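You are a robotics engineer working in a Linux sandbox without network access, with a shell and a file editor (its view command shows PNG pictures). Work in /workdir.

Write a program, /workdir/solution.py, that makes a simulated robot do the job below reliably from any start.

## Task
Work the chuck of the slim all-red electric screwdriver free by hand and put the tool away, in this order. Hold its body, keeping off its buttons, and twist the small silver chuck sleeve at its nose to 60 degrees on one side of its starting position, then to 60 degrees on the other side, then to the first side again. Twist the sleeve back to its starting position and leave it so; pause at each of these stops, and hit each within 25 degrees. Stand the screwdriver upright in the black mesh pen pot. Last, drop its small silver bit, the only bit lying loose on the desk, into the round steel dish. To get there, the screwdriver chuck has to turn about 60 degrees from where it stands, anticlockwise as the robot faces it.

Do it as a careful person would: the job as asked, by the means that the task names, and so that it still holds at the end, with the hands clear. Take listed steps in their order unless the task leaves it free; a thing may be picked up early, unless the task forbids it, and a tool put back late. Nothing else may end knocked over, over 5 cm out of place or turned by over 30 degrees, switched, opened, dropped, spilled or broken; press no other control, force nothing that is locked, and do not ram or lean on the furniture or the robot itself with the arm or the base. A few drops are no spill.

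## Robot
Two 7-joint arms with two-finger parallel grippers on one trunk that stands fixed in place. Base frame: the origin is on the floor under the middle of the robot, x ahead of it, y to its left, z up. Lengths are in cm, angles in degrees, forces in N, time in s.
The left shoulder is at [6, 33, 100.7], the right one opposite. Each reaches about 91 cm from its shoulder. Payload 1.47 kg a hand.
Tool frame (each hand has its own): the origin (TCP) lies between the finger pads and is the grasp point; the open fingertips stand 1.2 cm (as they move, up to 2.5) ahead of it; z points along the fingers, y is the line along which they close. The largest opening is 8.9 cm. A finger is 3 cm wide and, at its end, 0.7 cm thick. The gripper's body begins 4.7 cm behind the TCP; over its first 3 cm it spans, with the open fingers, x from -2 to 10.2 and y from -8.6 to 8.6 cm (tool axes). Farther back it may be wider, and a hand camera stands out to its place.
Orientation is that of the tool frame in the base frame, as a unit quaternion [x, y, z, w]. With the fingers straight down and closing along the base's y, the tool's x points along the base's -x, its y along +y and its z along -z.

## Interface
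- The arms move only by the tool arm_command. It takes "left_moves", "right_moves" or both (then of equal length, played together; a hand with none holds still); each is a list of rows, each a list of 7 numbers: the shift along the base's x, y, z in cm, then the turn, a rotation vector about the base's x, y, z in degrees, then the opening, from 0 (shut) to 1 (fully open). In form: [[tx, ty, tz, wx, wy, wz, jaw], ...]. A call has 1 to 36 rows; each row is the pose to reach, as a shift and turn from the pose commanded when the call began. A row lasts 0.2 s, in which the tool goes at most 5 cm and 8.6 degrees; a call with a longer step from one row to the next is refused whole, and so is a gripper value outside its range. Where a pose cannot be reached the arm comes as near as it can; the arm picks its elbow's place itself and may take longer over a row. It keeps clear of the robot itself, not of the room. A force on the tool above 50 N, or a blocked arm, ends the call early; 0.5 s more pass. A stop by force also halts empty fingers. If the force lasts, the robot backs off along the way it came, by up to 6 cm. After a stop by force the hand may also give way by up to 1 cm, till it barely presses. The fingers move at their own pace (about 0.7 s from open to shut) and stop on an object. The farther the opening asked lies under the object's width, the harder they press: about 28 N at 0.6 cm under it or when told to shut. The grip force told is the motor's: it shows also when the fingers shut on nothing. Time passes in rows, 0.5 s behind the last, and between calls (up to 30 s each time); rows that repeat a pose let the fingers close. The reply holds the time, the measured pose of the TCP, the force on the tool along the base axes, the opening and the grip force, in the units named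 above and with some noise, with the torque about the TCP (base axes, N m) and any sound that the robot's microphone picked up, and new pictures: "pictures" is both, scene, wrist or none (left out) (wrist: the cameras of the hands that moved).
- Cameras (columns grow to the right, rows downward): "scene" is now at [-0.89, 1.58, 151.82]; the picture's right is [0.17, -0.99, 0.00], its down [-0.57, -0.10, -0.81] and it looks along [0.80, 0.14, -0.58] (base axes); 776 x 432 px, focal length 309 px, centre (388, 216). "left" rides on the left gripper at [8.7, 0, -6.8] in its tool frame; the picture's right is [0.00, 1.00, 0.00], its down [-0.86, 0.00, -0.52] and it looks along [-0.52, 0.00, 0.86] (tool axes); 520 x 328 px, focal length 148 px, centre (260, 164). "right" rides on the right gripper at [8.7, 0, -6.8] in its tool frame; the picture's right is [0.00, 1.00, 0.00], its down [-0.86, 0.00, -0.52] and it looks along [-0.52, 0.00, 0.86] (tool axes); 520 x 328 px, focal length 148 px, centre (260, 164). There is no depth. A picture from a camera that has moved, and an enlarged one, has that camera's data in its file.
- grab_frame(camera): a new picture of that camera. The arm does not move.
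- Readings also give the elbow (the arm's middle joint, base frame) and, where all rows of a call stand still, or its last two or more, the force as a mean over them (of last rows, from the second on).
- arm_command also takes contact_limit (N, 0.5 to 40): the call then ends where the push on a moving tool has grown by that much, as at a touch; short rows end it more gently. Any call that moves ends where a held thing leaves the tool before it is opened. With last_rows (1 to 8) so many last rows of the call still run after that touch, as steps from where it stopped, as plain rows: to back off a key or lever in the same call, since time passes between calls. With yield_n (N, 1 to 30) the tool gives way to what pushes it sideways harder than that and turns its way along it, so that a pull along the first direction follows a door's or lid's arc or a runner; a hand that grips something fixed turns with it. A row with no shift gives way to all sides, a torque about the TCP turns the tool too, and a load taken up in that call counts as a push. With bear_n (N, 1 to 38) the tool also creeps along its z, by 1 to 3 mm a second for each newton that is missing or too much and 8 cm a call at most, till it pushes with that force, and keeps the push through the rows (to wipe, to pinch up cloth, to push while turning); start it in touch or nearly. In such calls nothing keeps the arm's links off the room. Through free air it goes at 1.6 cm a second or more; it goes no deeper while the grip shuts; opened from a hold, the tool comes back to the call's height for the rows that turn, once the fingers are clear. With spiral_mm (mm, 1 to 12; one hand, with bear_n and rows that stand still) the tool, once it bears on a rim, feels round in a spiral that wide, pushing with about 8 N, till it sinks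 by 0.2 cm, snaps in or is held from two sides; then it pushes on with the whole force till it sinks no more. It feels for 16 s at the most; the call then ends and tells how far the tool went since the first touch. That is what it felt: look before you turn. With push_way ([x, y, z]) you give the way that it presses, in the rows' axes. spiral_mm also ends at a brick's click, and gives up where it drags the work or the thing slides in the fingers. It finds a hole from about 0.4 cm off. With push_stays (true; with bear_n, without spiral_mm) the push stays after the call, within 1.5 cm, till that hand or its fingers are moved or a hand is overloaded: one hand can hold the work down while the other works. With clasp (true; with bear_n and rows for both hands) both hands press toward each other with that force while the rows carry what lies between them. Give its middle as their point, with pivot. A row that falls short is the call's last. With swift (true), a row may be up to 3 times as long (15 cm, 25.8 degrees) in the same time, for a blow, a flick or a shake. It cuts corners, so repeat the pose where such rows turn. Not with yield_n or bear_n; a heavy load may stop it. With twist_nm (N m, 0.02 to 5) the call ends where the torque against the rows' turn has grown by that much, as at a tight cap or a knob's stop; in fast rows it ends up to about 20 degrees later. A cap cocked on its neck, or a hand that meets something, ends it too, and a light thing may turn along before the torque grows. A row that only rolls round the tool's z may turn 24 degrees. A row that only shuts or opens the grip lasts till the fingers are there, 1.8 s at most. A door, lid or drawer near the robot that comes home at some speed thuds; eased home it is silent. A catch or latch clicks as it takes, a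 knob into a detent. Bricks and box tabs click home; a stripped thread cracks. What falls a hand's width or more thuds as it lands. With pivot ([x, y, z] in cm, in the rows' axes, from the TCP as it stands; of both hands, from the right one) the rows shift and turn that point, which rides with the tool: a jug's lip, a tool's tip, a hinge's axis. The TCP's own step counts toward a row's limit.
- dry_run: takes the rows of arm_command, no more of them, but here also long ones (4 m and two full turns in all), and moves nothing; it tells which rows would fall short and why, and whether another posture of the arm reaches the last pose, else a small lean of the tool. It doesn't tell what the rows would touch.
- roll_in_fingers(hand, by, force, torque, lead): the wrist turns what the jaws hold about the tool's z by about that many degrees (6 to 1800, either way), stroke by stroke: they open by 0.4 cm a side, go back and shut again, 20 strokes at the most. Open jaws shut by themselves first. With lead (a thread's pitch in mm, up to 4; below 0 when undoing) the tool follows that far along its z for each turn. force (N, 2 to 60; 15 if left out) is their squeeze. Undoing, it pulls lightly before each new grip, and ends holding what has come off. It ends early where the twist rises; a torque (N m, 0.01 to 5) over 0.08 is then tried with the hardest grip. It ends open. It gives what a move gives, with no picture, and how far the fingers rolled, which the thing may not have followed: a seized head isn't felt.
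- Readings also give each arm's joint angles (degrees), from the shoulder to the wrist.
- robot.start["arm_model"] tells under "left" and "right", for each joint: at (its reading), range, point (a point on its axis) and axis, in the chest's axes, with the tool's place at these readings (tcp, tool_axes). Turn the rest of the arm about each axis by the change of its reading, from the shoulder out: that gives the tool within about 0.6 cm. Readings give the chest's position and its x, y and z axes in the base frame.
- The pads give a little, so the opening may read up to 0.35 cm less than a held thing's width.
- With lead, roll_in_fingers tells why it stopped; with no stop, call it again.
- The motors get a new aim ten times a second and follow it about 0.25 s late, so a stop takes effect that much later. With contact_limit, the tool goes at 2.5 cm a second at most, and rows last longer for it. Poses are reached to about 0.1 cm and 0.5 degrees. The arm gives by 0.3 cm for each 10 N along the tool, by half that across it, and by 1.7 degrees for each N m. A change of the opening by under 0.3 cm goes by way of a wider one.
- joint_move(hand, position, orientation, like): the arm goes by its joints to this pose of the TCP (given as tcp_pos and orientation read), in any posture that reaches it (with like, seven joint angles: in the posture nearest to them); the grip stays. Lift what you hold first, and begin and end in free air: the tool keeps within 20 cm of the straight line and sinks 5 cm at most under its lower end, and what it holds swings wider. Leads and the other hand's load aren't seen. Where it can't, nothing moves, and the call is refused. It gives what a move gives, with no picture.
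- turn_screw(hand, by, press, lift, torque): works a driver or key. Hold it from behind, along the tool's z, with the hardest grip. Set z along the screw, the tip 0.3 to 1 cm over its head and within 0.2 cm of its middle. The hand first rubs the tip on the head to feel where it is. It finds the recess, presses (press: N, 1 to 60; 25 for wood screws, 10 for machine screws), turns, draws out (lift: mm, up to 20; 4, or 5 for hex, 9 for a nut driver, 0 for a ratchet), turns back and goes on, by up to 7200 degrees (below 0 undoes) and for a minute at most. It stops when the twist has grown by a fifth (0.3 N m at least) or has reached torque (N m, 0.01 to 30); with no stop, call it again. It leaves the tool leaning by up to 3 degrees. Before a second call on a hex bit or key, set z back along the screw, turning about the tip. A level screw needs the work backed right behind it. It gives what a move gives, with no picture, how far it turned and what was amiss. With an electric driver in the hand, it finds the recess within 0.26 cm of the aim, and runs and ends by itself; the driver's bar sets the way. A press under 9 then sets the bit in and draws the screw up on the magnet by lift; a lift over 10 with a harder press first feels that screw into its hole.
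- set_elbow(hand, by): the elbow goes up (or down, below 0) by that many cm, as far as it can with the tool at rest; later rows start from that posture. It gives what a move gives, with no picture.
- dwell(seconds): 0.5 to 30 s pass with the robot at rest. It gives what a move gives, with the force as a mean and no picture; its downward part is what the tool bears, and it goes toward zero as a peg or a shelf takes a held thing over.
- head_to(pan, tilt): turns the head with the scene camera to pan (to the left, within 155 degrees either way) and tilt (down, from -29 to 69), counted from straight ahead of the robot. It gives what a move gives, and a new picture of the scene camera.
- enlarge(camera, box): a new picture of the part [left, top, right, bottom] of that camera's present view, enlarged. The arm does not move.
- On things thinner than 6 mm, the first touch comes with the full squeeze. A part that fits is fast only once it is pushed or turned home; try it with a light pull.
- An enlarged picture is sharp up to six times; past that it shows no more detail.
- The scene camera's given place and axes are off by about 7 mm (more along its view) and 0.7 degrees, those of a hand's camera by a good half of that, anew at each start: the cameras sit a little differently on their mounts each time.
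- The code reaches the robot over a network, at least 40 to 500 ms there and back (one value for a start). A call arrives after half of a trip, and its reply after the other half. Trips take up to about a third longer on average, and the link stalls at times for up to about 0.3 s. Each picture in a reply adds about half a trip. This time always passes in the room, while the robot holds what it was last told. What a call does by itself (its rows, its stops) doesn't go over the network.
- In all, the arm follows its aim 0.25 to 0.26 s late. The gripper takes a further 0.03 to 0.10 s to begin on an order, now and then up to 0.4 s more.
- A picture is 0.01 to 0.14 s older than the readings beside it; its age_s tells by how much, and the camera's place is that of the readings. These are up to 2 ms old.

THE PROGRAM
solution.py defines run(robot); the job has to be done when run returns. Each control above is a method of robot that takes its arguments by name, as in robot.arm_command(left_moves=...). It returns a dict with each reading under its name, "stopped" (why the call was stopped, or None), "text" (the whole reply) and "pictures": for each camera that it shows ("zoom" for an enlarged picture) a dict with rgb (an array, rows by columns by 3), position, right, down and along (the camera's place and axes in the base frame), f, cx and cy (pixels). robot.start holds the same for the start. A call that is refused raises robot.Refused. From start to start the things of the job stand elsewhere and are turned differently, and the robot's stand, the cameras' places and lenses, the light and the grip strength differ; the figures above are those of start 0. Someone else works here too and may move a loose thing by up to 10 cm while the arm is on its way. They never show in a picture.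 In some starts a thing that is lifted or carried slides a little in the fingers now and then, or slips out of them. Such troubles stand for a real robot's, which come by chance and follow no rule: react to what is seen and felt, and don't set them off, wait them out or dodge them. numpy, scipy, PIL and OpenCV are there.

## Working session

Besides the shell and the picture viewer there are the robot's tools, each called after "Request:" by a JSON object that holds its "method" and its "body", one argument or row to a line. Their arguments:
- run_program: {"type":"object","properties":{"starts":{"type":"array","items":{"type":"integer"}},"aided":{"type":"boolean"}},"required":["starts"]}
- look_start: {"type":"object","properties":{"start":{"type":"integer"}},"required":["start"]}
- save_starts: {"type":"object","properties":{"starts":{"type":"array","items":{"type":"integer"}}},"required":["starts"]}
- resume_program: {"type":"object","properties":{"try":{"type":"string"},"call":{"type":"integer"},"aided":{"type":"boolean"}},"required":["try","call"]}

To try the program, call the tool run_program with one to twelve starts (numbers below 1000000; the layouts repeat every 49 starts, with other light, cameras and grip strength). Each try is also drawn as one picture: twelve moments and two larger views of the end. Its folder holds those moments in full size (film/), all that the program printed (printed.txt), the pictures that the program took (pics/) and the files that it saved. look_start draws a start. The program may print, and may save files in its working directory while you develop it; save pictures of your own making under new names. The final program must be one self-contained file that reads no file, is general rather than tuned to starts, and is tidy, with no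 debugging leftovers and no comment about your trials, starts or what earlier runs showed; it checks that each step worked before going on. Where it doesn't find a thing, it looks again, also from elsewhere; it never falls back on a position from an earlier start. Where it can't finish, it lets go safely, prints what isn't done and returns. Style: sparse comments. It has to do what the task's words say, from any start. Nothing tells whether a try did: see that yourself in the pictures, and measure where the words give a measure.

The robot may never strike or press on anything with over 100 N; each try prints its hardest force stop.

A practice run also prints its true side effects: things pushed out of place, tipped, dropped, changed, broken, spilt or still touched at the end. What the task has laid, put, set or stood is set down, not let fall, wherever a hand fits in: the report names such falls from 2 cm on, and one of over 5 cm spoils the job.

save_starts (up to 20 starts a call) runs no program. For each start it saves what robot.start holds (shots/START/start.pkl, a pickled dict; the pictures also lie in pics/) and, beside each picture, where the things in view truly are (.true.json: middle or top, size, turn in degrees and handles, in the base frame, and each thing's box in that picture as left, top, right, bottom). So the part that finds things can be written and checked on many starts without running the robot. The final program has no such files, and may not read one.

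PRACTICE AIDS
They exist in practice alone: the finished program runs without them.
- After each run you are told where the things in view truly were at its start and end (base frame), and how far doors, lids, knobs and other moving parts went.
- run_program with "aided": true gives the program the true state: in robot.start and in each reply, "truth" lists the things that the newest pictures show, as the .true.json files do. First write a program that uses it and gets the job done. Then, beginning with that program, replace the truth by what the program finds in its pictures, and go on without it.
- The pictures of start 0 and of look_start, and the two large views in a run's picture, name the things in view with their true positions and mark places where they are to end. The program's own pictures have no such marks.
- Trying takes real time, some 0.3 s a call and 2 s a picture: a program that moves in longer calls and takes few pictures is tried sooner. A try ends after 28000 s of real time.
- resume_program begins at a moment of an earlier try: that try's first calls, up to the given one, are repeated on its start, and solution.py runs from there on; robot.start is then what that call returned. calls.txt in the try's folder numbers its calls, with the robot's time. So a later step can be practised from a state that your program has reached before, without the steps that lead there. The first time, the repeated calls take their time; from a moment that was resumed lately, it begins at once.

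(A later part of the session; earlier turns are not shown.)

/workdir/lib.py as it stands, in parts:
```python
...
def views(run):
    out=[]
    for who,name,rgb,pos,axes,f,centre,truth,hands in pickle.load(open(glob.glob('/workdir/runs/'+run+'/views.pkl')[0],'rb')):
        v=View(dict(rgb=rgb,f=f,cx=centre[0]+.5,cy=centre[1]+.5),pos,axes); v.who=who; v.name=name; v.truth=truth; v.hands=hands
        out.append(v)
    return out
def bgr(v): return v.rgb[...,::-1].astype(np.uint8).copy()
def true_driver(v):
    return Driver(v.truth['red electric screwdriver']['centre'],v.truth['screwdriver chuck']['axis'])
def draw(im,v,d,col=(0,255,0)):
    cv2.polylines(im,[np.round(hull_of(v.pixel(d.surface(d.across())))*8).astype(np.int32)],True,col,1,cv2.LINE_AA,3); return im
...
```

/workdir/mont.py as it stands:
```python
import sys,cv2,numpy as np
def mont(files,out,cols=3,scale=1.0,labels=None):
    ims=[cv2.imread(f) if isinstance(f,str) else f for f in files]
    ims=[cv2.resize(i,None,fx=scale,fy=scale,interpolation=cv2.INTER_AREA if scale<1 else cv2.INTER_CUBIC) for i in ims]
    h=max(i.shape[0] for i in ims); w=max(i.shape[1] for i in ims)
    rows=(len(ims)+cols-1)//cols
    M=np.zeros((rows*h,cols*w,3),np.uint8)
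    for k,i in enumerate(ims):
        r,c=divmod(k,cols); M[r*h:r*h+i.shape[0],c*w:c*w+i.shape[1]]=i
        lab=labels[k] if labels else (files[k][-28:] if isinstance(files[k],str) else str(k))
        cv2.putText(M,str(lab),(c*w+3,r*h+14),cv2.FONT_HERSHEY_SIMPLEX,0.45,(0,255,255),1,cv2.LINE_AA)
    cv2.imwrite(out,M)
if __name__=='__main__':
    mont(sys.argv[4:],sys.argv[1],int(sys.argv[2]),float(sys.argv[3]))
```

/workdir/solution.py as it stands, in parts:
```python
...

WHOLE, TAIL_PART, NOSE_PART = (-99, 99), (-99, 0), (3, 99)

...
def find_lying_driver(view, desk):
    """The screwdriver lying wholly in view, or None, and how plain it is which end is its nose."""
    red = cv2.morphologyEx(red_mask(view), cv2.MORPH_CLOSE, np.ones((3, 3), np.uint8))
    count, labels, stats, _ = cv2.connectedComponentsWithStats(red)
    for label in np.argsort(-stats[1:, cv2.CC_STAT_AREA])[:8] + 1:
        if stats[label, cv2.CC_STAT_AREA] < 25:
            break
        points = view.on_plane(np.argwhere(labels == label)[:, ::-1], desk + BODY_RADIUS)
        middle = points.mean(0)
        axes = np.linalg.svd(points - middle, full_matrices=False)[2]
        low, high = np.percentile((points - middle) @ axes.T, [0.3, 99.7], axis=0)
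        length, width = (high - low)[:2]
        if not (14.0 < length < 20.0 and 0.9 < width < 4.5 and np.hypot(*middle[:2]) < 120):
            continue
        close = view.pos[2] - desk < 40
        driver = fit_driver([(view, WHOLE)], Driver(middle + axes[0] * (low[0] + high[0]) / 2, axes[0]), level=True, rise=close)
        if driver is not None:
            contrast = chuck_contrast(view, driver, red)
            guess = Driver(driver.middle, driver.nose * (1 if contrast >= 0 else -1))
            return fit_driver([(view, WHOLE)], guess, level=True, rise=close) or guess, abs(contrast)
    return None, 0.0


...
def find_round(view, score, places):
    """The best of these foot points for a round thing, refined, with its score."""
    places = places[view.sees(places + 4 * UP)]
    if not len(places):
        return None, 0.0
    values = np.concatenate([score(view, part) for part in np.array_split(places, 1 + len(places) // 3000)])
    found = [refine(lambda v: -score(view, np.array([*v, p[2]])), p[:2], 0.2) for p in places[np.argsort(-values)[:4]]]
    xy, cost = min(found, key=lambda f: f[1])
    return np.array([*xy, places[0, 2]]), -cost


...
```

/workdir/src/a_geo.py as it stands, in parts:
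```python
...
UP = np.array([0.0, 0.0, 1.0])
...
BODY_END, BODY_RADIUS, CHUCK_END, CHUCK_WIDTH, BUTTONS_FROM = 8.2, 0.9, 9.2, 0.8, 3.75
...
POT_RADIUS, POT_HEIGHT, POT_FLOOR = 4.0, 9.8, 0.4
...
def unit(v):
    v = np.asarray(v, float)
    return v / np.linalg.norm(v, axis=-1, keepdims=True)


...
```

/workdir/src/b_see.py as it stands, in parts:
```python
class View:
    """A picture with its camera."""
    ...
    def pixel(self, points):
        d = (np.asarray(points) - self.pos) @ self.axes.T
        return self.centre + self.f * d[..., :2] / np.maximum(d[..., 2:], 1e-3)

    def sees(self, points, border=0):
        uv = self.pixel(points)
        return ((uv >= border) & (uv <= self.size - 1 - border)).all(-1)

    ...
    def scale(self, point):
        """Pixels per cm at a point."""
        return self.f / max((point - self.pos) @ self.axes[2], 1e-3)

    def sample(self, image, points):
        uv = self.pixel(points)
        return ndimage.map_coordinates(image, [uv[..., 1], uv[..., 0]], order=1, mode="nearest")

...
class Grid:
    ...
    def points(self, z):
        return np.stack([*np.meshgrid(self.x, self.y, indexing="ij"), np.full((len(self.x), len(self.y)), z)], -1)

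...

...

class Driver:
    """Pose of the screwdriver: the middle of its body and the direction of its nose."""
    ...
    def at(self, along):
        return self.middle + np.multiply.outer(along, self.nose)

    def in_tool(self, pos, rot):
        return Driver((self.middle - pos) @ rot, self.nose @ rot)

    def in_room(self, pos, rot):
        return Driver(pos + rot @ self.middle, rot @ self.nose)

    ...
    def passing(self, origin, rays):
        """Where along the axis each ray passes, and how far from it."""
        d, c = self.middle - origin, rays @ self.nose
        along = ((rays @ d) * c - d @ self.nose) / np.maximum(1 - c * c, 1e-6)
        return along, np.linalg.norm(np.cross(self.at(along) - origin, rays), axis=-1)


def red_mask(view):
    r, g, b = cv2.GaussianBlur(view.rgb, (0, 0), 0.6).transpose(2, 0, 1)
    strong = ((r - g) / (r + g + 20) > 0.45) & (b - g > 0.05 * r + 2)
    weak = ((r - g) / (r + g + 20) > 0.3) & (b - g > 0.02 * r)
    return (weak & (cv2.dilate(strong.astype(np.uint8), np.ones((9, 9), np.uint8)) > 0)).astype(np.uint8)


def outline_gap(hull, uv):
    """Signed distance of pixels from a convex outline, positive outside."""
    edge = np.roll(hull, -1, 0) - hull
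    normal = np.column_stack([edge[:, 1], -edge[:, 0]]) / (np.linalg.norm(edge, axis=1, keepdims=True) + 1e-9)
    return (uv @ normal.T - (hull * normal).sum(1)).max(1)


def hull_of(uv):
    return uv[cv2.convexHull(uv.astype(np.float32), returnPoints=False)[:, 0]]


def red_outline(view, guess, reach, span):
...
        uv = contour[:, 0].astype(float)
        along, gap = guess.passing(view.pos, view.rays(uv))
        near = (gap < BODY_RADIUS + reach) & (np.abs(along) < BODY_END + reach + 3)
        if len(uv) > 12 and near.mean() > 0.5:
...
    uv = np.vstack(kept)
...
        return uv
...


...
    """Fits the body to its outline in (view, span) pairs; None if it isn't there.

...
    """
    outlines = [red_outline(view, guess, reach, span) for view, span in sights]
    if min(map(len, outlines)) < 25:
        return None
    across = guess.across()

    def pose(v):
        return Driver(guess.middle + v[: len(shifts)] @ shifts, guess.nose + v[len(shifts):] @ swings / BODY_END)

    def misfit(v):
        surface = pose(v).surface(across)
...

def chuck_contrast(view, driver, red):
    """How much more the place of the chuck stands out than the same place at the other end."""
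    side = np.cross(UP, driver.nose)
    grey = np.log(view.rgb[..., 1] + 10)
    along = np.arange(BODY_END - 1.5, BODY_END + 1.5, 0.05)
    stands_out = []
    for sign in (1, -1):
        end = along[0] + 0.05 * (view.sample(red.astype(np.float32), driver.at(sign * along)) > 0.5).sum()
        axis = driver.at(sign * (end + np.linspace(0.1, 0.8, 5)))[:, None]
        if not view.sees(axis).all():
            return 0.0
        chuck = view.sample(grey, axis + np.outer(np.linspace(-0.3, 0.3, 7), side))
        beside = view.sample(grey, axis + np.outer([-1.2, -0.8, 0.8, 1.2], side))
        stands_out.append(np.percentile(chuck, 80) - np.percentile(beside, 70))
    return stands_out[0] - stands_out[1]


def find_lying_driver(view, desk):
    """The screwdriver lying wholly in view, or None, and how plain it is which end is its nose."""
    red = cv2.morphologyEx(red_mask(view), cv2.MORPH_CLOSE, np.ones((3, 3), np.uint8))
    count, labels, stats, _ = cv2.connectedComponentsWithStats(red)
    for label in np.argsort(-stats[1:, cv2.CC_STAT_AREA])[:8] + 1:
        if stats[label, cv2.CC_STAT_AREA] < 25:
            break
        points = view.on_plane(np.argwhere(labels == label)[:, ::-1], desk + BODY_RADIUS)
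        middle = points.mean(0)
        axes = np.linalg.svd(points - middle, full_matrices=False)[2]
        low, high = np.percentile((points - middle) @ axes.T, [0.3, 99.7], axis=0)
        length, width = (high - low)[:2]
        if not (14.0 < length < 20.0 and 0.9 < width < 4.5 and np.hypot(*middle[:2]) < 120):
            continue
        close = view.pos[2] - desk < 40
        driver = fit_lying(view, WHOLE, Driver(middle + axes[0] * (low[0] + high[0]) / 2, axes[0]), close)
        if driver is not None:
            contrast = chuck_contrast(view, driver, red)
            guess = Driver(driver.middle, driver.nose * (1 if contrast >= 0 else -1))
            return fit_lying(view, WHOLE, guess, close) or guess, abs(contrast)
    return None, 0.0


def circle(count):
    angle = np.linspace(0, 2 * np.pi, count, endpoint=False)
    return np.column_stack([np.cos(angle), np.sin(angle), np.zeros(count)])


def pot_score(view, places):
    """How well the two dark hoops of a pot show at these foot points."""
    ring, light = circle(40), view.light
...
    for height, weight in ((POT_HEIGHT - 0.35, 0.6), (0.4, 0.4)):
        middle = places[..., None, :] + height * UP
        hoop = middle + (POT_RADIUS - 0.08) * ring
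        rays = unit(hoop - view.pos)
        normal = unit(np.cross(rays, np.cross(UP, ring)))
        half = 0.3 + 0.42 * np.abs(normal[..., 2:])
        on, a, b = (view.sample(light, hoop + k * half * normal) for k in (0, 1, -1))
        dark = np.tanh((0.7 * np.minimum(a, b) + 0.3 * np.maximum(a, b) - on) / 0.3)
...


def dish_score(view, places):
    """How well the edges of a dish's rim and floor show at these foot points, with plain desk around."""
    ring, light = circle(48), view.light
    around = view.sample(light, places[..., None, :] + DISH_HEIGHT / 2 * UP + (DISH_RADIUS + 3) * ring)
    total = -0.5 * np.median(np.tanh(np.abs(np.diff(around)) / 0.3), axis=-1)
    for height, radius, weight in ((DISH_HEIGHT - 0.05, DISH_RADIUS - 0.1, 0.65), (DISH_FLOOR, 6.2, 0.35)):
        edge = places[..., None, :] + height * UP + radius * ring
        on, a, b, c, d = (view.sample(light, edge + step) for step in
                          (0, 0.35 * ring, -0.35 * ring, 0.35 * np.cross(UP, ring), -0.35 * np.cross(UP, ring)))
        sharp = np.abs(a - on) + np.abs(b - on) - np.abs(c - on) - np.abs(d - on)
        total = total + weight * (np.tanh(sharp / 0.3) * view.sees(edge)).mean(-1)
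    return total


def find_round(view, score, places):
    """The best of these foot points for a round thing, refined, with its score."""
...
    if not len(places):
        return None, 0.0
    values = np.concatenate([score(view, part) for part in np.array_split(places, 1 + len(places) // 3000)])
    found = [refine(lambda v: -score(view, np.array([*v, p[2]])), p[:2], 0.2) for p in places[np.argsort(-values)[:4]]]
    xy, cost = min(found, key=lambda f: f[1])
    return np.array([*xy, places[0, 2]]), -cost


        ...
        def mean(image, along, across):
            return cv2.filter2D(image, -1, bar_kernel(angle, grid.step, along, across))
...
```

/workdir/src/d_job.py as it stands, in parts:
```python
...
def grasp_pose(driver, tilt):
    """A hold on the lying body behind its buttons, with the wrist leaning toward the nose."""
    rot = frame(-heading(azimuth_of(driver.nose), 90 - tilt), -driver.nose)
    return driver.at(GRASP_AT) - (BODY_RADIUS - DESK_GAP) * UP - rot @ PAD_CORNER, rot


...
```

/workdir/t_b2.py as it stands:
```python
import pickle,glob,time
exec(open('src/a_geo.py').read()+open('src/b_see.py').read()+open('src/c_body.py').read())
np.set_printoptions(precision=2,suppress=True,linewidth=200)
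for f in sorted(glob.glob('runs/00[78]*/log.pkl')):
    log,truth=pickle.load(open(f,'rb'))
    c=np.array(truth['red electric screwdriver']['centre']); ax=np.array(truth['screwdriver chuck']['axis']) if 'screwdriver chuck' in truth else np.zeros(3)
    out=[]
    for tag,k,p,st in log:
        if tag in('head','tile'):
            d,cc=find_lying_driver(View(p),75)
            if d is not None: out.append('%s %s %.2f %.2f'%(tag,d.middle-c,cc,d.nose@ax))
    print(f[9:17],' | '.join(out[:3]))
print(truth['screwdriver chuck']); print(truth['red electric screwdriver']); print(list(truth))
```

View /workdir/v/a.png

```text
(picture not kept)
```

```bash
cd /workdir && python3 - <<'EOF'
s=open('src/b_see.py').read()
a=s.index('def red_outline'); b=s.index('def chuck_contrast')
s=s[:a]+'''def red_outline(view, guess, reach, span):
    """Points of the outline of the red body near a guess, within a span of its length."""
    red = red_mask(view)
    kept = [np.empty((0, 2))]
    for contour in cv2.findContours(red, cv2.RETR_EXTERNAL, cv2.CHAIN_APPROX_NONE)[0]:
        uv = contour[:, 0].astype(float)
        along, gap = guess.passing(view.pos, view.rays(uv))
        near = (gap < BODY_RADIUS + reach) & (np.abs(along) < BODY_END + reach + 3)
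        if len(uv) > 12 and near.mean() > 0.5:
            kept.append(uv[near & (along > span[0]) & (along < span[1])])
    uv = np.vstack(kept)
    if len(uv) < 3:
        return uv
    columns, rows = uv.astype(int).T
    inward = np.column_stack([g[rows, columns] for g in np.gradient(cv2.GaussianBlur(red.astype(np.float32), (0, 0), 1.5))[::-1]])
    outward = -unit(inward + 1e-9)
    steps = np.arange(-2.0, 3.1, 0.25)
    probes = uv[:, None] + steps[:, None] * outward[:, None]
    redness = cv2.GaussianBlur(view.rgb @ np.float32([1, -2, 1]), (0, 0), 0.7)
    fall = np.clip(-np.gradient(ndimage.map_coordinates(redness, probes.T[::-1], order=1, mode="nearest"), axis=0), 1e-6, None) ** 3
    uv = uv + (steps @ fall / fall.sum(0))[:, None] * outward
    uv = uv[(outline_gap(hull_of(uv), uv) > -2.0) & ((uv > 3) & (uv < view.size - 4)).all(1)]
    return uv[:: max(1, len(uv) // 200)]


def fit_driver(sights, guess, shifts, swings, reach=1.5):
    """Fits the body to its outline in (view, span) pairs; None if it isn't there.

    The rows of shifts and swings are the ways in which its middle and its ends may be off, each about as long as is likely.
    """
    outlines = [red_outline(view, guess, reach, span) for view, span in sights]
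    if min(map(len, outlines)) < 25:
        return None
    across = guess.across()

    def pose(v):
        return Driver(guess.middle + v[: len(shifts)] @ shifts, guess.nose + v[len(shifts):] @ swings / BODY_END)

    def misfit(v):
        surface = pose(v).surface(across)
        gaps = [outline_gap(hull_of(view.pixel(surface)), uv) / view.scale(guess.middle) for (view, _), uv in zip(sights, outlines)]
        return np.concatenate([*gaps, 0.03 * v])

    v = np.zeros(len(shifts) + len(swings))
    for softness in (1.0, 0.2, 0.04):
        v = optimize.least_squares(misfit, v, loss="cauchy", f_scale=softness, max_nfev=25,
                                   jac=lambda v: optimize.approx_fprime(v, misfit, 0.01)).x
    coarsest = min(view.scale(guess.middle) for view, _ in sights)
    return pose(v) if np.percentile(np.abs(misfit(v)), 70) < 0.06 + 0.8 / coarsest else None


def fit_lying(view, span, guess, rise=False):
    return fit_driver([(view, span)], guess, np.eye(3)[: 3 if rise else 2], np.cross(UP, guess.nose)[None])


'''+s[b:]
s=s.replace("fit_driver([(view, WHOLE)], Driver(middle + axes[0] * (low[0] + high[0]) / 2, axes[0]), level=True, rise=close)","fit_lying(view, WHOLE, Driver(middle + axes[0] * (low[0] + high[0]) / 2, axes[0]), close)")
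s=s.replace("fit_driver([(view, WHOLE)], guess, level=True, rise=close)","fit_lying(view, WHOLE, guess, close)")
s=s.replace("WHOLE, TAIL_PART, NOSE_PART = (-99, 99), (-99, 0), (3, 99)","WHOLE, TAIL_PART = (-99, 99), (-99, -1)")
a=s.index('def pot_score'); b=s.index('def dish_score')
s=s[:a]+'''def pot_score(view, places):
    """How well the two dark hoops of a pot show at these foot points."""
    ring, light = circle(40), view.light
    total = shown = 0
    for height, weight in ((POT_HEIGHT - 0.35, 0.6), (0.4, 0.4)):
        middle = places[..., None, :] + height * UP
        hoop = middle + (POT_RADIUS - 0.08) * ring
        rays = unit(hoop - view.pos)
        normal = unit(np.cross(rays, np.cross(UP, ring)))
        half = 0.3 + 0.42 * np.abs(normal[..., 2:])
        on, a, b = (view.sample(light, hoop + k * half * normal) for k in (0, 1, -1))
        dark = np.tanh((0.7 * np.minimum(a, b) + 0.3 * np.maximum(a, b) - on) / 0.3)
        seen = view.sees(hoop)
        total, shown = total + weight * (dark * seen).mean(-1), shown + weight * seen.mean(-1)
    return total / np.maximum(shown, 0.65)


'''+s[b:]
s=s.replace("    places = places[view.sees(places + 4 * UP)]\n","    places = places[view.sees(places + 4 * UP) | view.sees(places + POT_HEIGHT * UP)]\n")
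open('src/b_see.py','w').write(s)
EOF
cat > t_h.py <<'EOF'
exec(open('/workdir/lib.py').read())
import warnings; warnings.simplefilter('ignore')
d0=Driver([0,0,0],[1,0,0]); held=d0.in_tool(*grasp_pose(d0,35))
for run in sys.argv[1:]:
  V=views(run); S=[]
  for v in V:
    if v.who[-1]=='check_hold':
        pos,rot,w=v.hands[v.name]; g=held.in_room(pos,rot)
        uv=red_outline(v,g,2,TAIL_PART); gap=outline_gap(hull_of(v.pixel(g.surface(g.across()))),uv)
        al,_=g.passing(v.pos,v.rays(uv)); left=uv[:,0]<v.pixel(g.at(al))[:,0]
        side=rot[:,1]; deep=np.cross(side,g.nose)
        f=fit_driver([(v,TAIL_PART)],g,np.array([g.nose,.1*deep,.2*side]),np.array([deep,.2*side]),3)
        B=np.array([g.nose,deep,side])
        print(run,[ '%.1f/%.1f'%(np.median(gap[m&left]),np.median(gap[m&~left])) for a in (-7.5,-5.5,-3.5) for m in [(al>a)&(al<a+2)]], 'end %.1f'%np.median(gap[al<-8]), 'mid',B@(f.middle-g.middle),'tail',B@(f.at(-8.2)-g.at(-8.2)))
    if v.who[-1]=='see_driver' and v.name!='scene':
        d,c=find_lying_driver(v,75); print(' lying',d.middle-true_driver(v).middle,c)
    if v.who[-1]=='see_chuck':
        S.append(v)
        if len(S)==3:
            g=held.in_room(*v.hands[v.name][:2]); T=true_driver(S[1])
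            for span in (WHOLE,(3,99)):
                f=fit_driver([(S[0],span),(S[1],span),(S[2],TAIL_PART)],g,np.eye(3),g.across())
                print(' chuck',f.middle-T.middle,f.at(8.7)-S[1].truth['screwdriver chuck']['centre'],f.nose-T.nose,'vs nominal',f.at(8.7)-g.at(8.7))
EOF
python3 t_h.py '011*' '013*'; python3 t_b2.py | head -12 | cut -c1-130
```

```text
 lying [-0.3  -0.62 -1.73] 0.60486555
 lying [-0.28 -0.5  -1.38] 0.87091446
011* ['-0.1/-0.6', '0.0/-0.3', '-0.1/-0.3'] end 1.4 mid [-0.19  0.06  0.  ] tail [-0.19  0.21 -0.01]
011* ['-0.1/-0.5', '-0.1/-0.5', '-0.2/-0.5'] end 1.2 mid [-0.16  0.26 -0.  ] tail [-0.16  0.13 -0.01]
 chuck [ 0.13 -0.16  0.01] [ 0.11 -0.05  0.01] [-0.    0.01 -0.  ] vs nominal [ 0.11 -0.05  0.13]
 chuck [ 0.17 -0.27  0.18] [ 0.   -0.05  0.17] [-0.02  0.03 -0.  ] vs nominal [ 0.   -0.06  0.3 ]
011* ['-0.6/0.3', '-0.5/0.1', '-0.5/-0.1'] end 1.7 mid [-0.16  0.25  0.01] tail [-0.15  0.07  0.02]
011* ['-0.6/0.2', '-0.4/0.2', '-0.5/-0.1'] end 2.4 mid [-0.19  0.19  0.  ] tail [-0.19  0.09  0.02]
011* ['-0.6/0.3', '-0.4/0.3', '-0.5/-0.1'] end 2.1 mid [-0.17  0.17  0.  ] tail [-0.17  0.08  0.03]
011* ['-0.6/0.3', '-0.4/0.3', '-0.5/-0.1'] end 2.1 mid [-0.17  0.19  0.  ] tail [-0.17  0.07  0.02]
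 lying [-0.82 -0.27 -1.88] 0.6817851
 lying [ 0.32  0.2  -1.43] 0.7159481
013* ['-0.7/0.1', '-0.6/-0.0', '-0.5/-0.1'] end 4.0 mid [-0.36  0.15  0.  ] tail [-0.36  0.26  0.02]
013* ['-0.6/0.1', '-0.1/0.0', '-0.4/-0.1'] end 3.4 mid [-0.23  0.17 -0.  ] tail [-0.23  0.08  0.02]
 chuck [ 0.03 -0.01  0.21] [-0.04 -0.04  0.2 ] [-0. -0. -0.] vs nominal [-0.03 -0.03  0.16]
 chuck [-0.13 -0.    0.07] [0.06 0.   0.07] [0.02 0.   0.  ] vs nominal [0.06 0.01 0.03]
start12/ head [ 0.31 -0.36  0.  ] 1.02 1.00 | tile [-0.32 -0.26 -0.  ] 1.24 1.00 | tile [-0.32 -0.26 -0.  ] 1.21 1.00
start13/ head [ 0.37 -0.55  0.  ] 1.07 1.00 | tile [ 0.2  -0.36  0.  ] 0.00 1.00 | tile [ 0.35 -0.5   0.  ] 1.27 1.00
start47/ head [-0.85 -0.6   0.  ] 1.30 1.00 | tile [-1.05 -0.17 -0.  ] 0.00 -1.00 | tile [-1.09 -0.07 -0.  ] 1.29 1.00
start1/l head [-0.73 -0.15 -0.  ] 0.75 1.00 | tile [-1.   -0.51 -0.  ] 0.00 1.00 | tile [-1.  -0.5 -0. ] 0.82 1.00
start19/ head [ 0.16  0.77 -0.  ] 0.57 1.00 | tile [-0.28  0.76 -0.  ] 0.00 1.00 | tile [-0.36  0.92 -0.  ] 1.17 1.00
start20/ tile [-2.86 -0.18 -0.  ] 0.96 1.00
start21/ tile [ 1.59  0.46 -0.  ] 0.92 1.00 | tile [ 1.59  0.46 -0.  ] 0.95 1.00
start27/ tile [ 1.37 -0.9  -0.  ] 0.88 1.00 | tile [ 1.37 -0.9  -0.  ] 0.76 1.00
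start30/ 
start33/ head [ 0.83  0.81 -0.  ] 1.12 1.00 | tile [ 0.43  0.97 -0.  ] 1.21 1.00 | tile [ 0.43  0.97 -0.  ] 1.19 1.00
start5/l head [ 2.63  0.92 -0.  ] 0.84 1.00
start9/l head [ 1.07  1.31 -0.  ] 0.98 1.00
```

```bash
cd /workdir && for c in 'np.minimum(view.rgb @ np.float32([1, -2, 1]), 110)' 'np.minimum(view.rgb @ np.float32([1, -2, 1]), 70)' '(view.rgb @ np.float32([1, -2, 1])) / (view.rgb[..., 0] + 120)'; do echo "== $c"; python3 - "$c" <<'EOF'
import sys,re
s=open('/workdir/src/b_see.py').read()
s=re.sub(r'redness = cv2.GaussianBlur\(.*, \(0, 0\), 0.7\)','redness = cv2.GaussianBlur(%s, (0, 0), 0.7)'%sys.argv[1],s)
open('/workdir/src/b_see.py','w').write(s)
EOF
python3 t_h.py '011*' '013*' | grep -v "end 2" | cut -c1-150; python3 t_b2.py | head -12 | cut -c1-90 | sed -n '1p;6,11p'; done
```

```text
== np.minimum(view.rgb @ np.float32([1, -2, 1]), 110)
 lying [ 0.01 -0.02  0.61] 0.39144897
 lying [ 0.02 -0.01  0.31] 0.8784795
011* ['-0.1/-0.5', '-0.1/-0.5', '-0.2/-0.4'] end 1.2 mid [-0.16  0.24 -0.  ] tail [-0.16  0.13 -0.01]
 chuck [ 0.13 -0.16  0.01] [ 0.11 -0.04  0.01] [-0.    0.01 -0.  ] vs nominal [ 0.11 -0.04  0.14]
 chuck [ 0.17 -0.28  0.19] [ 0.   -0.04  0.18] [-0.02  0.03 -0.  ] vs nominal [-0.   -0.05  0.31]
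011* ['-0.6/0.3', '-0.5/0.2', '-0.4/0.1'] end 1.7 mid [-0.16  0.14  0.01] tail [-0.16  0.09  0.02]
 lying [0.04 0.04 0.56] 0.6869235
 lying [0.03 0.04 0.37] 0.6993575
013* ['-0.4/0.8', '-0.3/0.8', '-0.3/0.7'] end 4.9 mid [-0.16 -0.12  0.02] tail [-0.16 -0.14  0.03]
013* ['-0.4/0.1', '0.2/0.0', '0.2/-0.1'] end 3.4 mid [-0.2  -0.01 -0.01] tail [-0.2   0.05  0.01]
 chuck [ 0.03 -0.02  0.22] [-0.04 -0.04  0.21] [-0. -0. -0.] vs nominal [-0.04 -0.03  0.18]
 chuck [-0.14 -0.    0.08] [0.07 0.   0.08] [0.03 0.   0.  ] vs nominal [0.07 0.01 0.04]
start12/ head [ 0.05 -0.28  0.  ] 1.03 1.00 | tile [-0.29 -0.32 -0.  ] 1.29 1.00 | tile [-
start20/ head [-2.55  0.14  0.  ] 0.93 1.00 | tile [-2.79 -0.13 -0.  ] 0.95 1.00
start21/ head [ 2.01  0.54 -0.  ] 1.13 1.00 | tile [ 1.45  0.36 -0.  ] 0.92 1.00 | tile [ 
start27/ head [ 1.66 -0.85 -0.  ] 0.77 1.00 | tile [ 1.48 -0.93 -0.  ] 0.84 1.00 | tile [ 
start30/ head [-1.74  0.61 -0.  ] 0.78 1.00 | tile [-2.77  0.56 -0.  ] 0.86 1.00 | tile [-
start33/ head [ 0.53  0.87 -0.  ] 1.12 1.00 | tile [ 0.52  0.91 -0.  ] 1.20 1.00 | tile [ 
start5/l head [ 2.32  0.73 -0.  ] 0.94 1.00 | tile [ 1.87  0.62 -0.  ] 1.08 1.00 | tile [ 
== np.minimum(view.rgb @ np.float32([1, -2, 1]), 70)
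 lying [-0.4  -0.48  2.54] 0.76050663
 lying [-0.11 -0.16  1.04] 0.8831582
011* ['0.0/0.0', '0.3/0.1', '0.4/0.2'] end 1.4 mid [-0.05 -0.15 -0.  ] tail [-0.05 -0.03 -0.  ]
 chuck [ 0.14 -0.18  0.03] [ 0.11 -0.02  0.02] [-0.    0.02 -0.  ] vs nominal [ 0.11 -0.03  0.15]
 chuck [ 0.15 -0.26  0.15] [-0.01 -0.03  0.15] [-0.02  0.03 -0.  ] vs nominal [-0.01 -0.03  0.28]
011* ['-0.3/0.9', '0.1/0.9', '0.2/0.7'] end 1.8 mid [ 0.03 -0.28  0.  ] tail [ 0.03 -0.22  0.03]
 lying [-0.4  -0.17  2.75] 0.66344357
 lying [-0.12 -0.03  1.24] 0.7031541
013* ['0.3/1.4', '0.4/1.4', '0.4/1.3'] end 5.3 mid [ 0.05 -0.52  0.02] tail [ 0.05 -0.53  0.03]
013* ['0.3/0.2', '0.8/0.4', '0.7/0.4'] end 3.5 mid [-0.06 -0.37 -0.01] tail [-0.06 -0.18  0.  ]
 chuck [-0.12 -0.01  0.06] [ 0.09 -0.    0.06] [0.03 0.   0.  ] vs nominal [0.09 0.01 0.02]
 chuck [-0.2  -0.01  0.13] [ 0.08 -0.    0.13] [0.04 0.   0.  ] vs nominal [0.09 0.01 0.09]
start12/ tile [-0.24 -0.33 -0.  ] 1.21 1.00 | tile [-0.25 -0.36 -0.  ] 1.26 1.00
start20/ head [-2.75  0.04  0.  ] 0.95 1.00 | tile [-2.77 -0.09 -0.  ] 0.95 1.00
start21/ head [ 1.83  0.6  -0.  ] 1.10 1.00 | tile [ 1.39  0.34 -0.  ] 0.93 1.00 | tile [ 
start27/ head [ 1.61 -0.7  -0.  ] 0.78 1.00 | tile [ 1.55 -0.92 -0.  ] 0.85 1.00 | tile [ 
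start30/ head [-2.97  0.67 -0.  ] 0.94 1.00 | tile [-2.71  0.56 -0.  ] 0.87 1.00 | tile [-
start33/ 
start5/l head [ 2.27  0.55 -0.  ] 0.82 1.00 | tile [ 1.77  0.59 -0.  ] 1.16 1.00 | tile [ 
== (view.rgb @ np.float32([1, -2, 1])) / (view.rgb[..., 0] + 120)
 lying [0.04 0.01 0.17] 0.5923791
 lying [-0.14 -0.27 -0.61] 0.8735118
011* ['0.2/-0.4', '0.2/-0.2', '0.1/-0.1'] end 1.6 mid [-0.13 -0.   -0.  ] tail [-0.12  0.07 -0.01]
011* ['0.0/-0.4', '-0.1/-0.4', '-0.2/-0.5'] end 1.3 mid [-0.13  0.27 -0.  ] tail [-0.13  0.06 -0.01]
 chuck [ 0.13 -0.16  0.01] [ 0.11 -0.04  0.01] [-0.    0.01 -0.  ] vs nominal [ 0.11 -0.05  0.13]
 chuck [ 0.15 -0.29  0.18] [ 0.01 -0.04  0.18] [-0.02  0.03 -0.  ] vs nominal [ 0.01 -0.05  0.3 ]
011* ['-0.6/0.2', '-0.5/0.2', '-0.5/-0.0'] end 1.8 mid [-0.17  0.18  0.01] tail [-0.17  0.1   0.02]
 lying [-0.14 -0.02 -0.2 ] 0.7031398
 lying [ 0.19  0.14 -0.66] 0.7144222
013* ['-0.5/0.2', '-0.4/0.1', '-0.3/0.1'] end 4.3 mid [-0.29  0.05  0.  ] tail [-0.29  0.12  0.02]
013* ['-0.6/0.1', '-0.2/-0.0', '-0.4/-0.1'] end 3.4 mid [-0.23  0.21  0.  ] tail [-0.23  0.06  0.02]
 chuck [ 0.03 -0.01  0.21] [-0.04 -0.04  0.2 ] [-0. -0. -0.] vs nominal [-0.04 -0.03  0.16]
 chuck [-0.13  0.    0.08] [ 0.06 -0.    0.07] [0.03 0.   0.  ] vs nominal [0.07 0.01 0.04]
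start12/ head [ 0.09 -0.4   0.  ] 1.07 1.00 | tile [-0.32 -0.29 -0.  ] 1.28 1.00 | tile [-
start20/ head [-2.63  0.25  0.  ] 0.98 1.00 | tile [-2.85 -0.14 -0.  ] 0.94 1.00
start21/ head [ 2.12  0.62 -0.  ] 1.11 1.00 | tile [ 1.4   0.36 -0.  ] 0.91 1.00 | tile [ 
start27/ head [ 1.88 -0.73 -0.  ] 0.78 1.00 | tile [ 1.4  -0.92 -0.  ] 0.89 1.00 | tile [ 
start30/ head [-3.36  0.59 -0.  ] 0.87 1.00 | tile [-2.81  0.61 -0.  ] 0.88 1.00 | tile [-
start33/ head [ 0.35  0.97 -0.  ] 1.15 1.00 | tile [ 0.43  0.94 -0.  ] 1.20 1.00 | tile [ 
start5/l head [ 2.33  0.73 -0.  ] 0.92 1.00 | tile [ 1.89  0.64 -0.  ] 1.07 1.00 | tile [ 
```

```bash
cd /workdir && python3 - <<'EOF'
s=open('src/b_see.py').read()
old=s[s.index("    def pose(v):\n        return Driver(guess.middle + v[: len(shifts)]"):s.index("def fit_lying")]
new='''    def pose(v):
        return Driver(guess.middle + v[: len(shifts)] @ shifts, guess.nose + v[len(shifts): -len(sights)] @ swings / BODY_END)

    def misfit(v):
        surface = pose(v).surface(across)
        gaps = [(outline_gap(hull_of(view.pixel(surface)), uv) - 0.3 * bleed) / view.scale(guess.middle)
                for (view, _), uv, bleed in zip(sights, outlines, v[-len(sights):])]
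        return np.concatenate([*gaps, 0.03 * v])

    v = np.zeros(len(shifts) + len(swings) + len(sights))
    for softness in (1.0, 0.2, 0.04):
        v = optimize.least_squares(misfit, v, loss="cauchy", f_scale=softness, max_nfev=25,
                                   jac=lambda v: optimize.approx_fprime(v, misfit, 0.01)).x
    coarsest = min(view.scale(guess.middle) for view, _ in sights)
    fits = np.percentile(np.abs(misfit(v)), 70) < 0.06 + 0.8 / coarsest and np.abs(v[-len(sights):]).max() < 8
    return pose(v) if fits else None


'''
s=s.replace(old,new)
open('src/b_see.py','w').write(s)
EOF
python3 t_h.py '011*' '013*' | grep -v "end 2" | cut -c1-150; python3 t_b2.py | head -12 | cut -c1-90
python3 - <<'EOF'
exec(open('/workdir/lib.py').read())
log,truth=pickle.load(open('runs/008_start30/log.pkl','rb'))
ims=[]
for tag,k,p,st in log:
    if tag=='tile':
        v=View(p); d,c=find_lying_driver(v,75)
        if d is not None:
            im=draw(bgr(v),v,d); u=v.pixel(d.middle).astype(int); m=red_mask(v)*255
            sl=np.s_[max(0,u[1]-100):u[1]+100,max(0,u[0]-60):u[0]+60]
            mont([bgr(v)[sl],im[sl],np.dstack([m]*3)[sl]],'v/a.png',3,3); break
EOF
```

```text
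 lying [ 0.02 -0.    0.48] 0.5758991
 lying [ 0.02 -0.01  0.36] 0.8815136
011* ['0.2/-0.4', '0.2/-0.2', '0.1/-0.1'] end 1.6 mid [-0.12 -0.01 -0.  ] tail [-0.12  0.07 -0.01]
011* ['0.0/-0.4', '-0.1/-0.4', '-0.2/-0.5'] end 1.3 mid [ 0.    0.03 -0.  ] tail [ 0.   -0.19 -0.01]
start12/ head [ 0.11 -0.41  0.  ] 1.04 1.00 | tile [-0.3  -0.32 -0.  ] 1.25 1.00 | tile [-
start13/ head [ 0.37 -0.51  0.  ] 1.04 1.00 | tile [ 0.19 -0.34  0.  ] 0.00 1.00 | tile [ 
start47/ head [-1.04 -0.02  0.  ] 1.25 1.00 | tile [-1.06 -0.16 -0.  ] 0.00 -1.00 | tile [
start1/l head [-0.7  -0.27 -0.  ] 0.72 1.00 | tile [-1.   -0.51 -0.  ] 0.00 1.00 | tile [-
start19/ head [-0.05  0.68 -0.  ] 0.58 1.00 | tile [-0.27  0.77 -0.  ] 0.00 1.00 | tile [-
start20/ head [-2.63  0.23  0.  ] 0.99 1.00 | tile [-2.85 -0.16 -0.  ] 0.95 1.00
start21/ head [ 2.06  0.61 -0.  ] 1.11 1.00 | tile [ 1.33  0.34 -0.  ] 0.98 1.00 | tile [ 
start27/ head [ 1.84 -0.75 -0.  ] 0.74 1.00 | tile [ 1.45 -0.91 -0.  ] 0.91 1.00 | tile [ 
start30/ head [-3.25  0.58 -0.  ] 0.88 1.00 | tile [-2.71  0.57 -0.  ] 0.86 1.00 | tile [-
start33/ head [ 0.73  0.95 -0.  ] 1.13 1.00 | tile [ 0.44  0.94 -0.  ] 1.20 1.00 | tile [ 
start5/l head [ 2.39  0.74 -0.  ] 0.90 1.00 | tile [ 1.72  0.6  -0.  ] 1.04 1.00 | tile [ 
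start9/l head [ 0.8   1.24 -0.  ] 1.08 1.00 | tile [ 0.4  1.2 -0. ] 0.93 1.00 | tile [ 0.6Traceback (most recent call last):
  File "/workdir/t_h.py", line 23, in <module>
    print(' chuck',f.middle-T.middle,f.at(8.7)-S[1].truth['screwdriver chuck']['centre'],f.nose-T.nose,'vs nominal',f.at(8.7)-g.at(8.7))
                   ^^^^^^^^
AttributeError: 'NoneType' object has no attribute 'middle'
```

View /workdir/v/a.png

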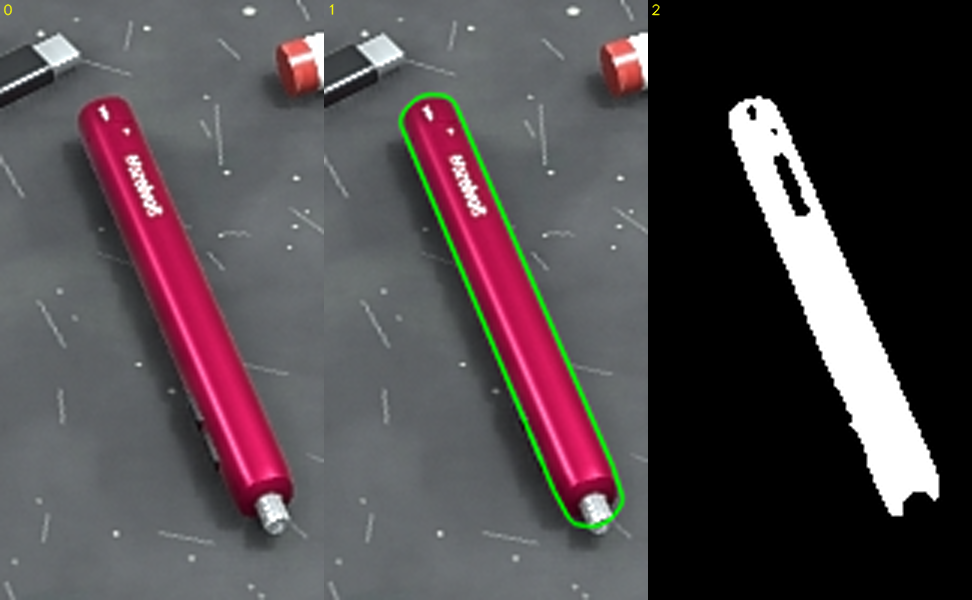

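```bash
cd /workdir && python3 - <<'EOF'
s=open('src/b_see.py').read()
s=s.replace('''    fits = np.percentile(np.abs(misfit(v)), 70) < 0.06 + 0.8 / coarsest and np.abs(v[-len(sights):]).max() < 8
    return pose(v) if fits else None''','''    return pose(v) if np.percentile(np.abs(misfit(v)), 70) < 0.06 + 0.8 / coarsest else None''')
open('src/b_see.py','w').write(s)
s=open('t_h.py').read()
s=s.replace("for run in sys.argv[1:]:","ims=[]\nfor run in sys.argv[1:]:")
s=s.replace("                print(' chuck'","""                if span==WHOLE:
                    for w in S:
                        im=draw(bgr(w),w,f)
                        for p in red_outline(w,g,1.5,span if w is not S[2] else TAIL_PART): cv2.circle(im,tuple(np.round(p).astype(int)),1,(255,255,0),-1)
                        for s_ in (8.2,9.2):
                            for p in w.pixel(f.at(s_)+0.4*circle(16)[:,:2]@f.across()): cv2.circle(im,tuple(np.round(p).astype(int)),1,(0,255,255),-1)
                        ims.append(im[:,130:390])
                print(' chuck'""")
s+="mont(ims[:6],'v/a.png',3,2)\n"
open('t_h.py','w').write(s)
EOF
python3 t_h.py '011*' '013*' | grep -v "end 2" | cut -c1-150
```

```text
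 lying [ 0.02 -0.    0.48] 0.5758991
 lying [ 0.02 -0.01  0.36] 0.8815136
011* ['0.2/-0.4', '0.2/-0.2', '0.1/-0.1'] end 1.6 mid [-0.12 -0.01 -0.  ] tail [-0.12  0.07 -0.01]
011* ['0.0/-0.4', '-0.1/-0.4', '-0.2/-0.5'] end 1.3 mid [ 0.    0.03 -0.  ] tail [ 0.   -0.19 -0.01]
 chuck [ 0.13 -0.21 -0.01] [ 0.08 -0.1  -0.01] [-0.01  0.01 -0.  ] vs nominal [ 0.07 -0.1   0.12]
 chuck [ 0.13 -0.22  0.01] [ 0.07 -0.1   0.01] [-0.01  0.01 -0.  ] vs nominal [ 0.07 -0.1   0.14]
011* ['-0.6/0.2', '-0.5/0.2', '-0.5/-0.0'] end 1.8 mid [-0.07  0.02  0.01] tail [-0.07 -0.1   0.02]
 lying [0.04 0.04 0.36] 0.6961179
 lying [0.03 0.06 0.39] 0.7030988
013* ['-0.5/0.2', '-0.4/0.1', '-0.3/0.1'] end 4.3 mid [-0.25  0.01  0.  ] tail [-0.25  0.05  0.02]
013* ['-0.6/0.1', '-0.2/-0.0', '-0.4/-0.1'] end 3.4 mid [-0.11  0.01  0.  ] tail [-0.11 -0.17  0.02]
 chuck [-0.01 -0.01  0.07] [-0.02 -0.03  0.06] [ 0. -0.  0.] vs nominal [-0.01 -0.02  0.03]
 chuck [-0.16 -0.01  0.06] [ 0.03 -0.02  0.06] [ 0.03 -0.    0.  ] vs nominal [ 0.03 -0.01  0.02]
```

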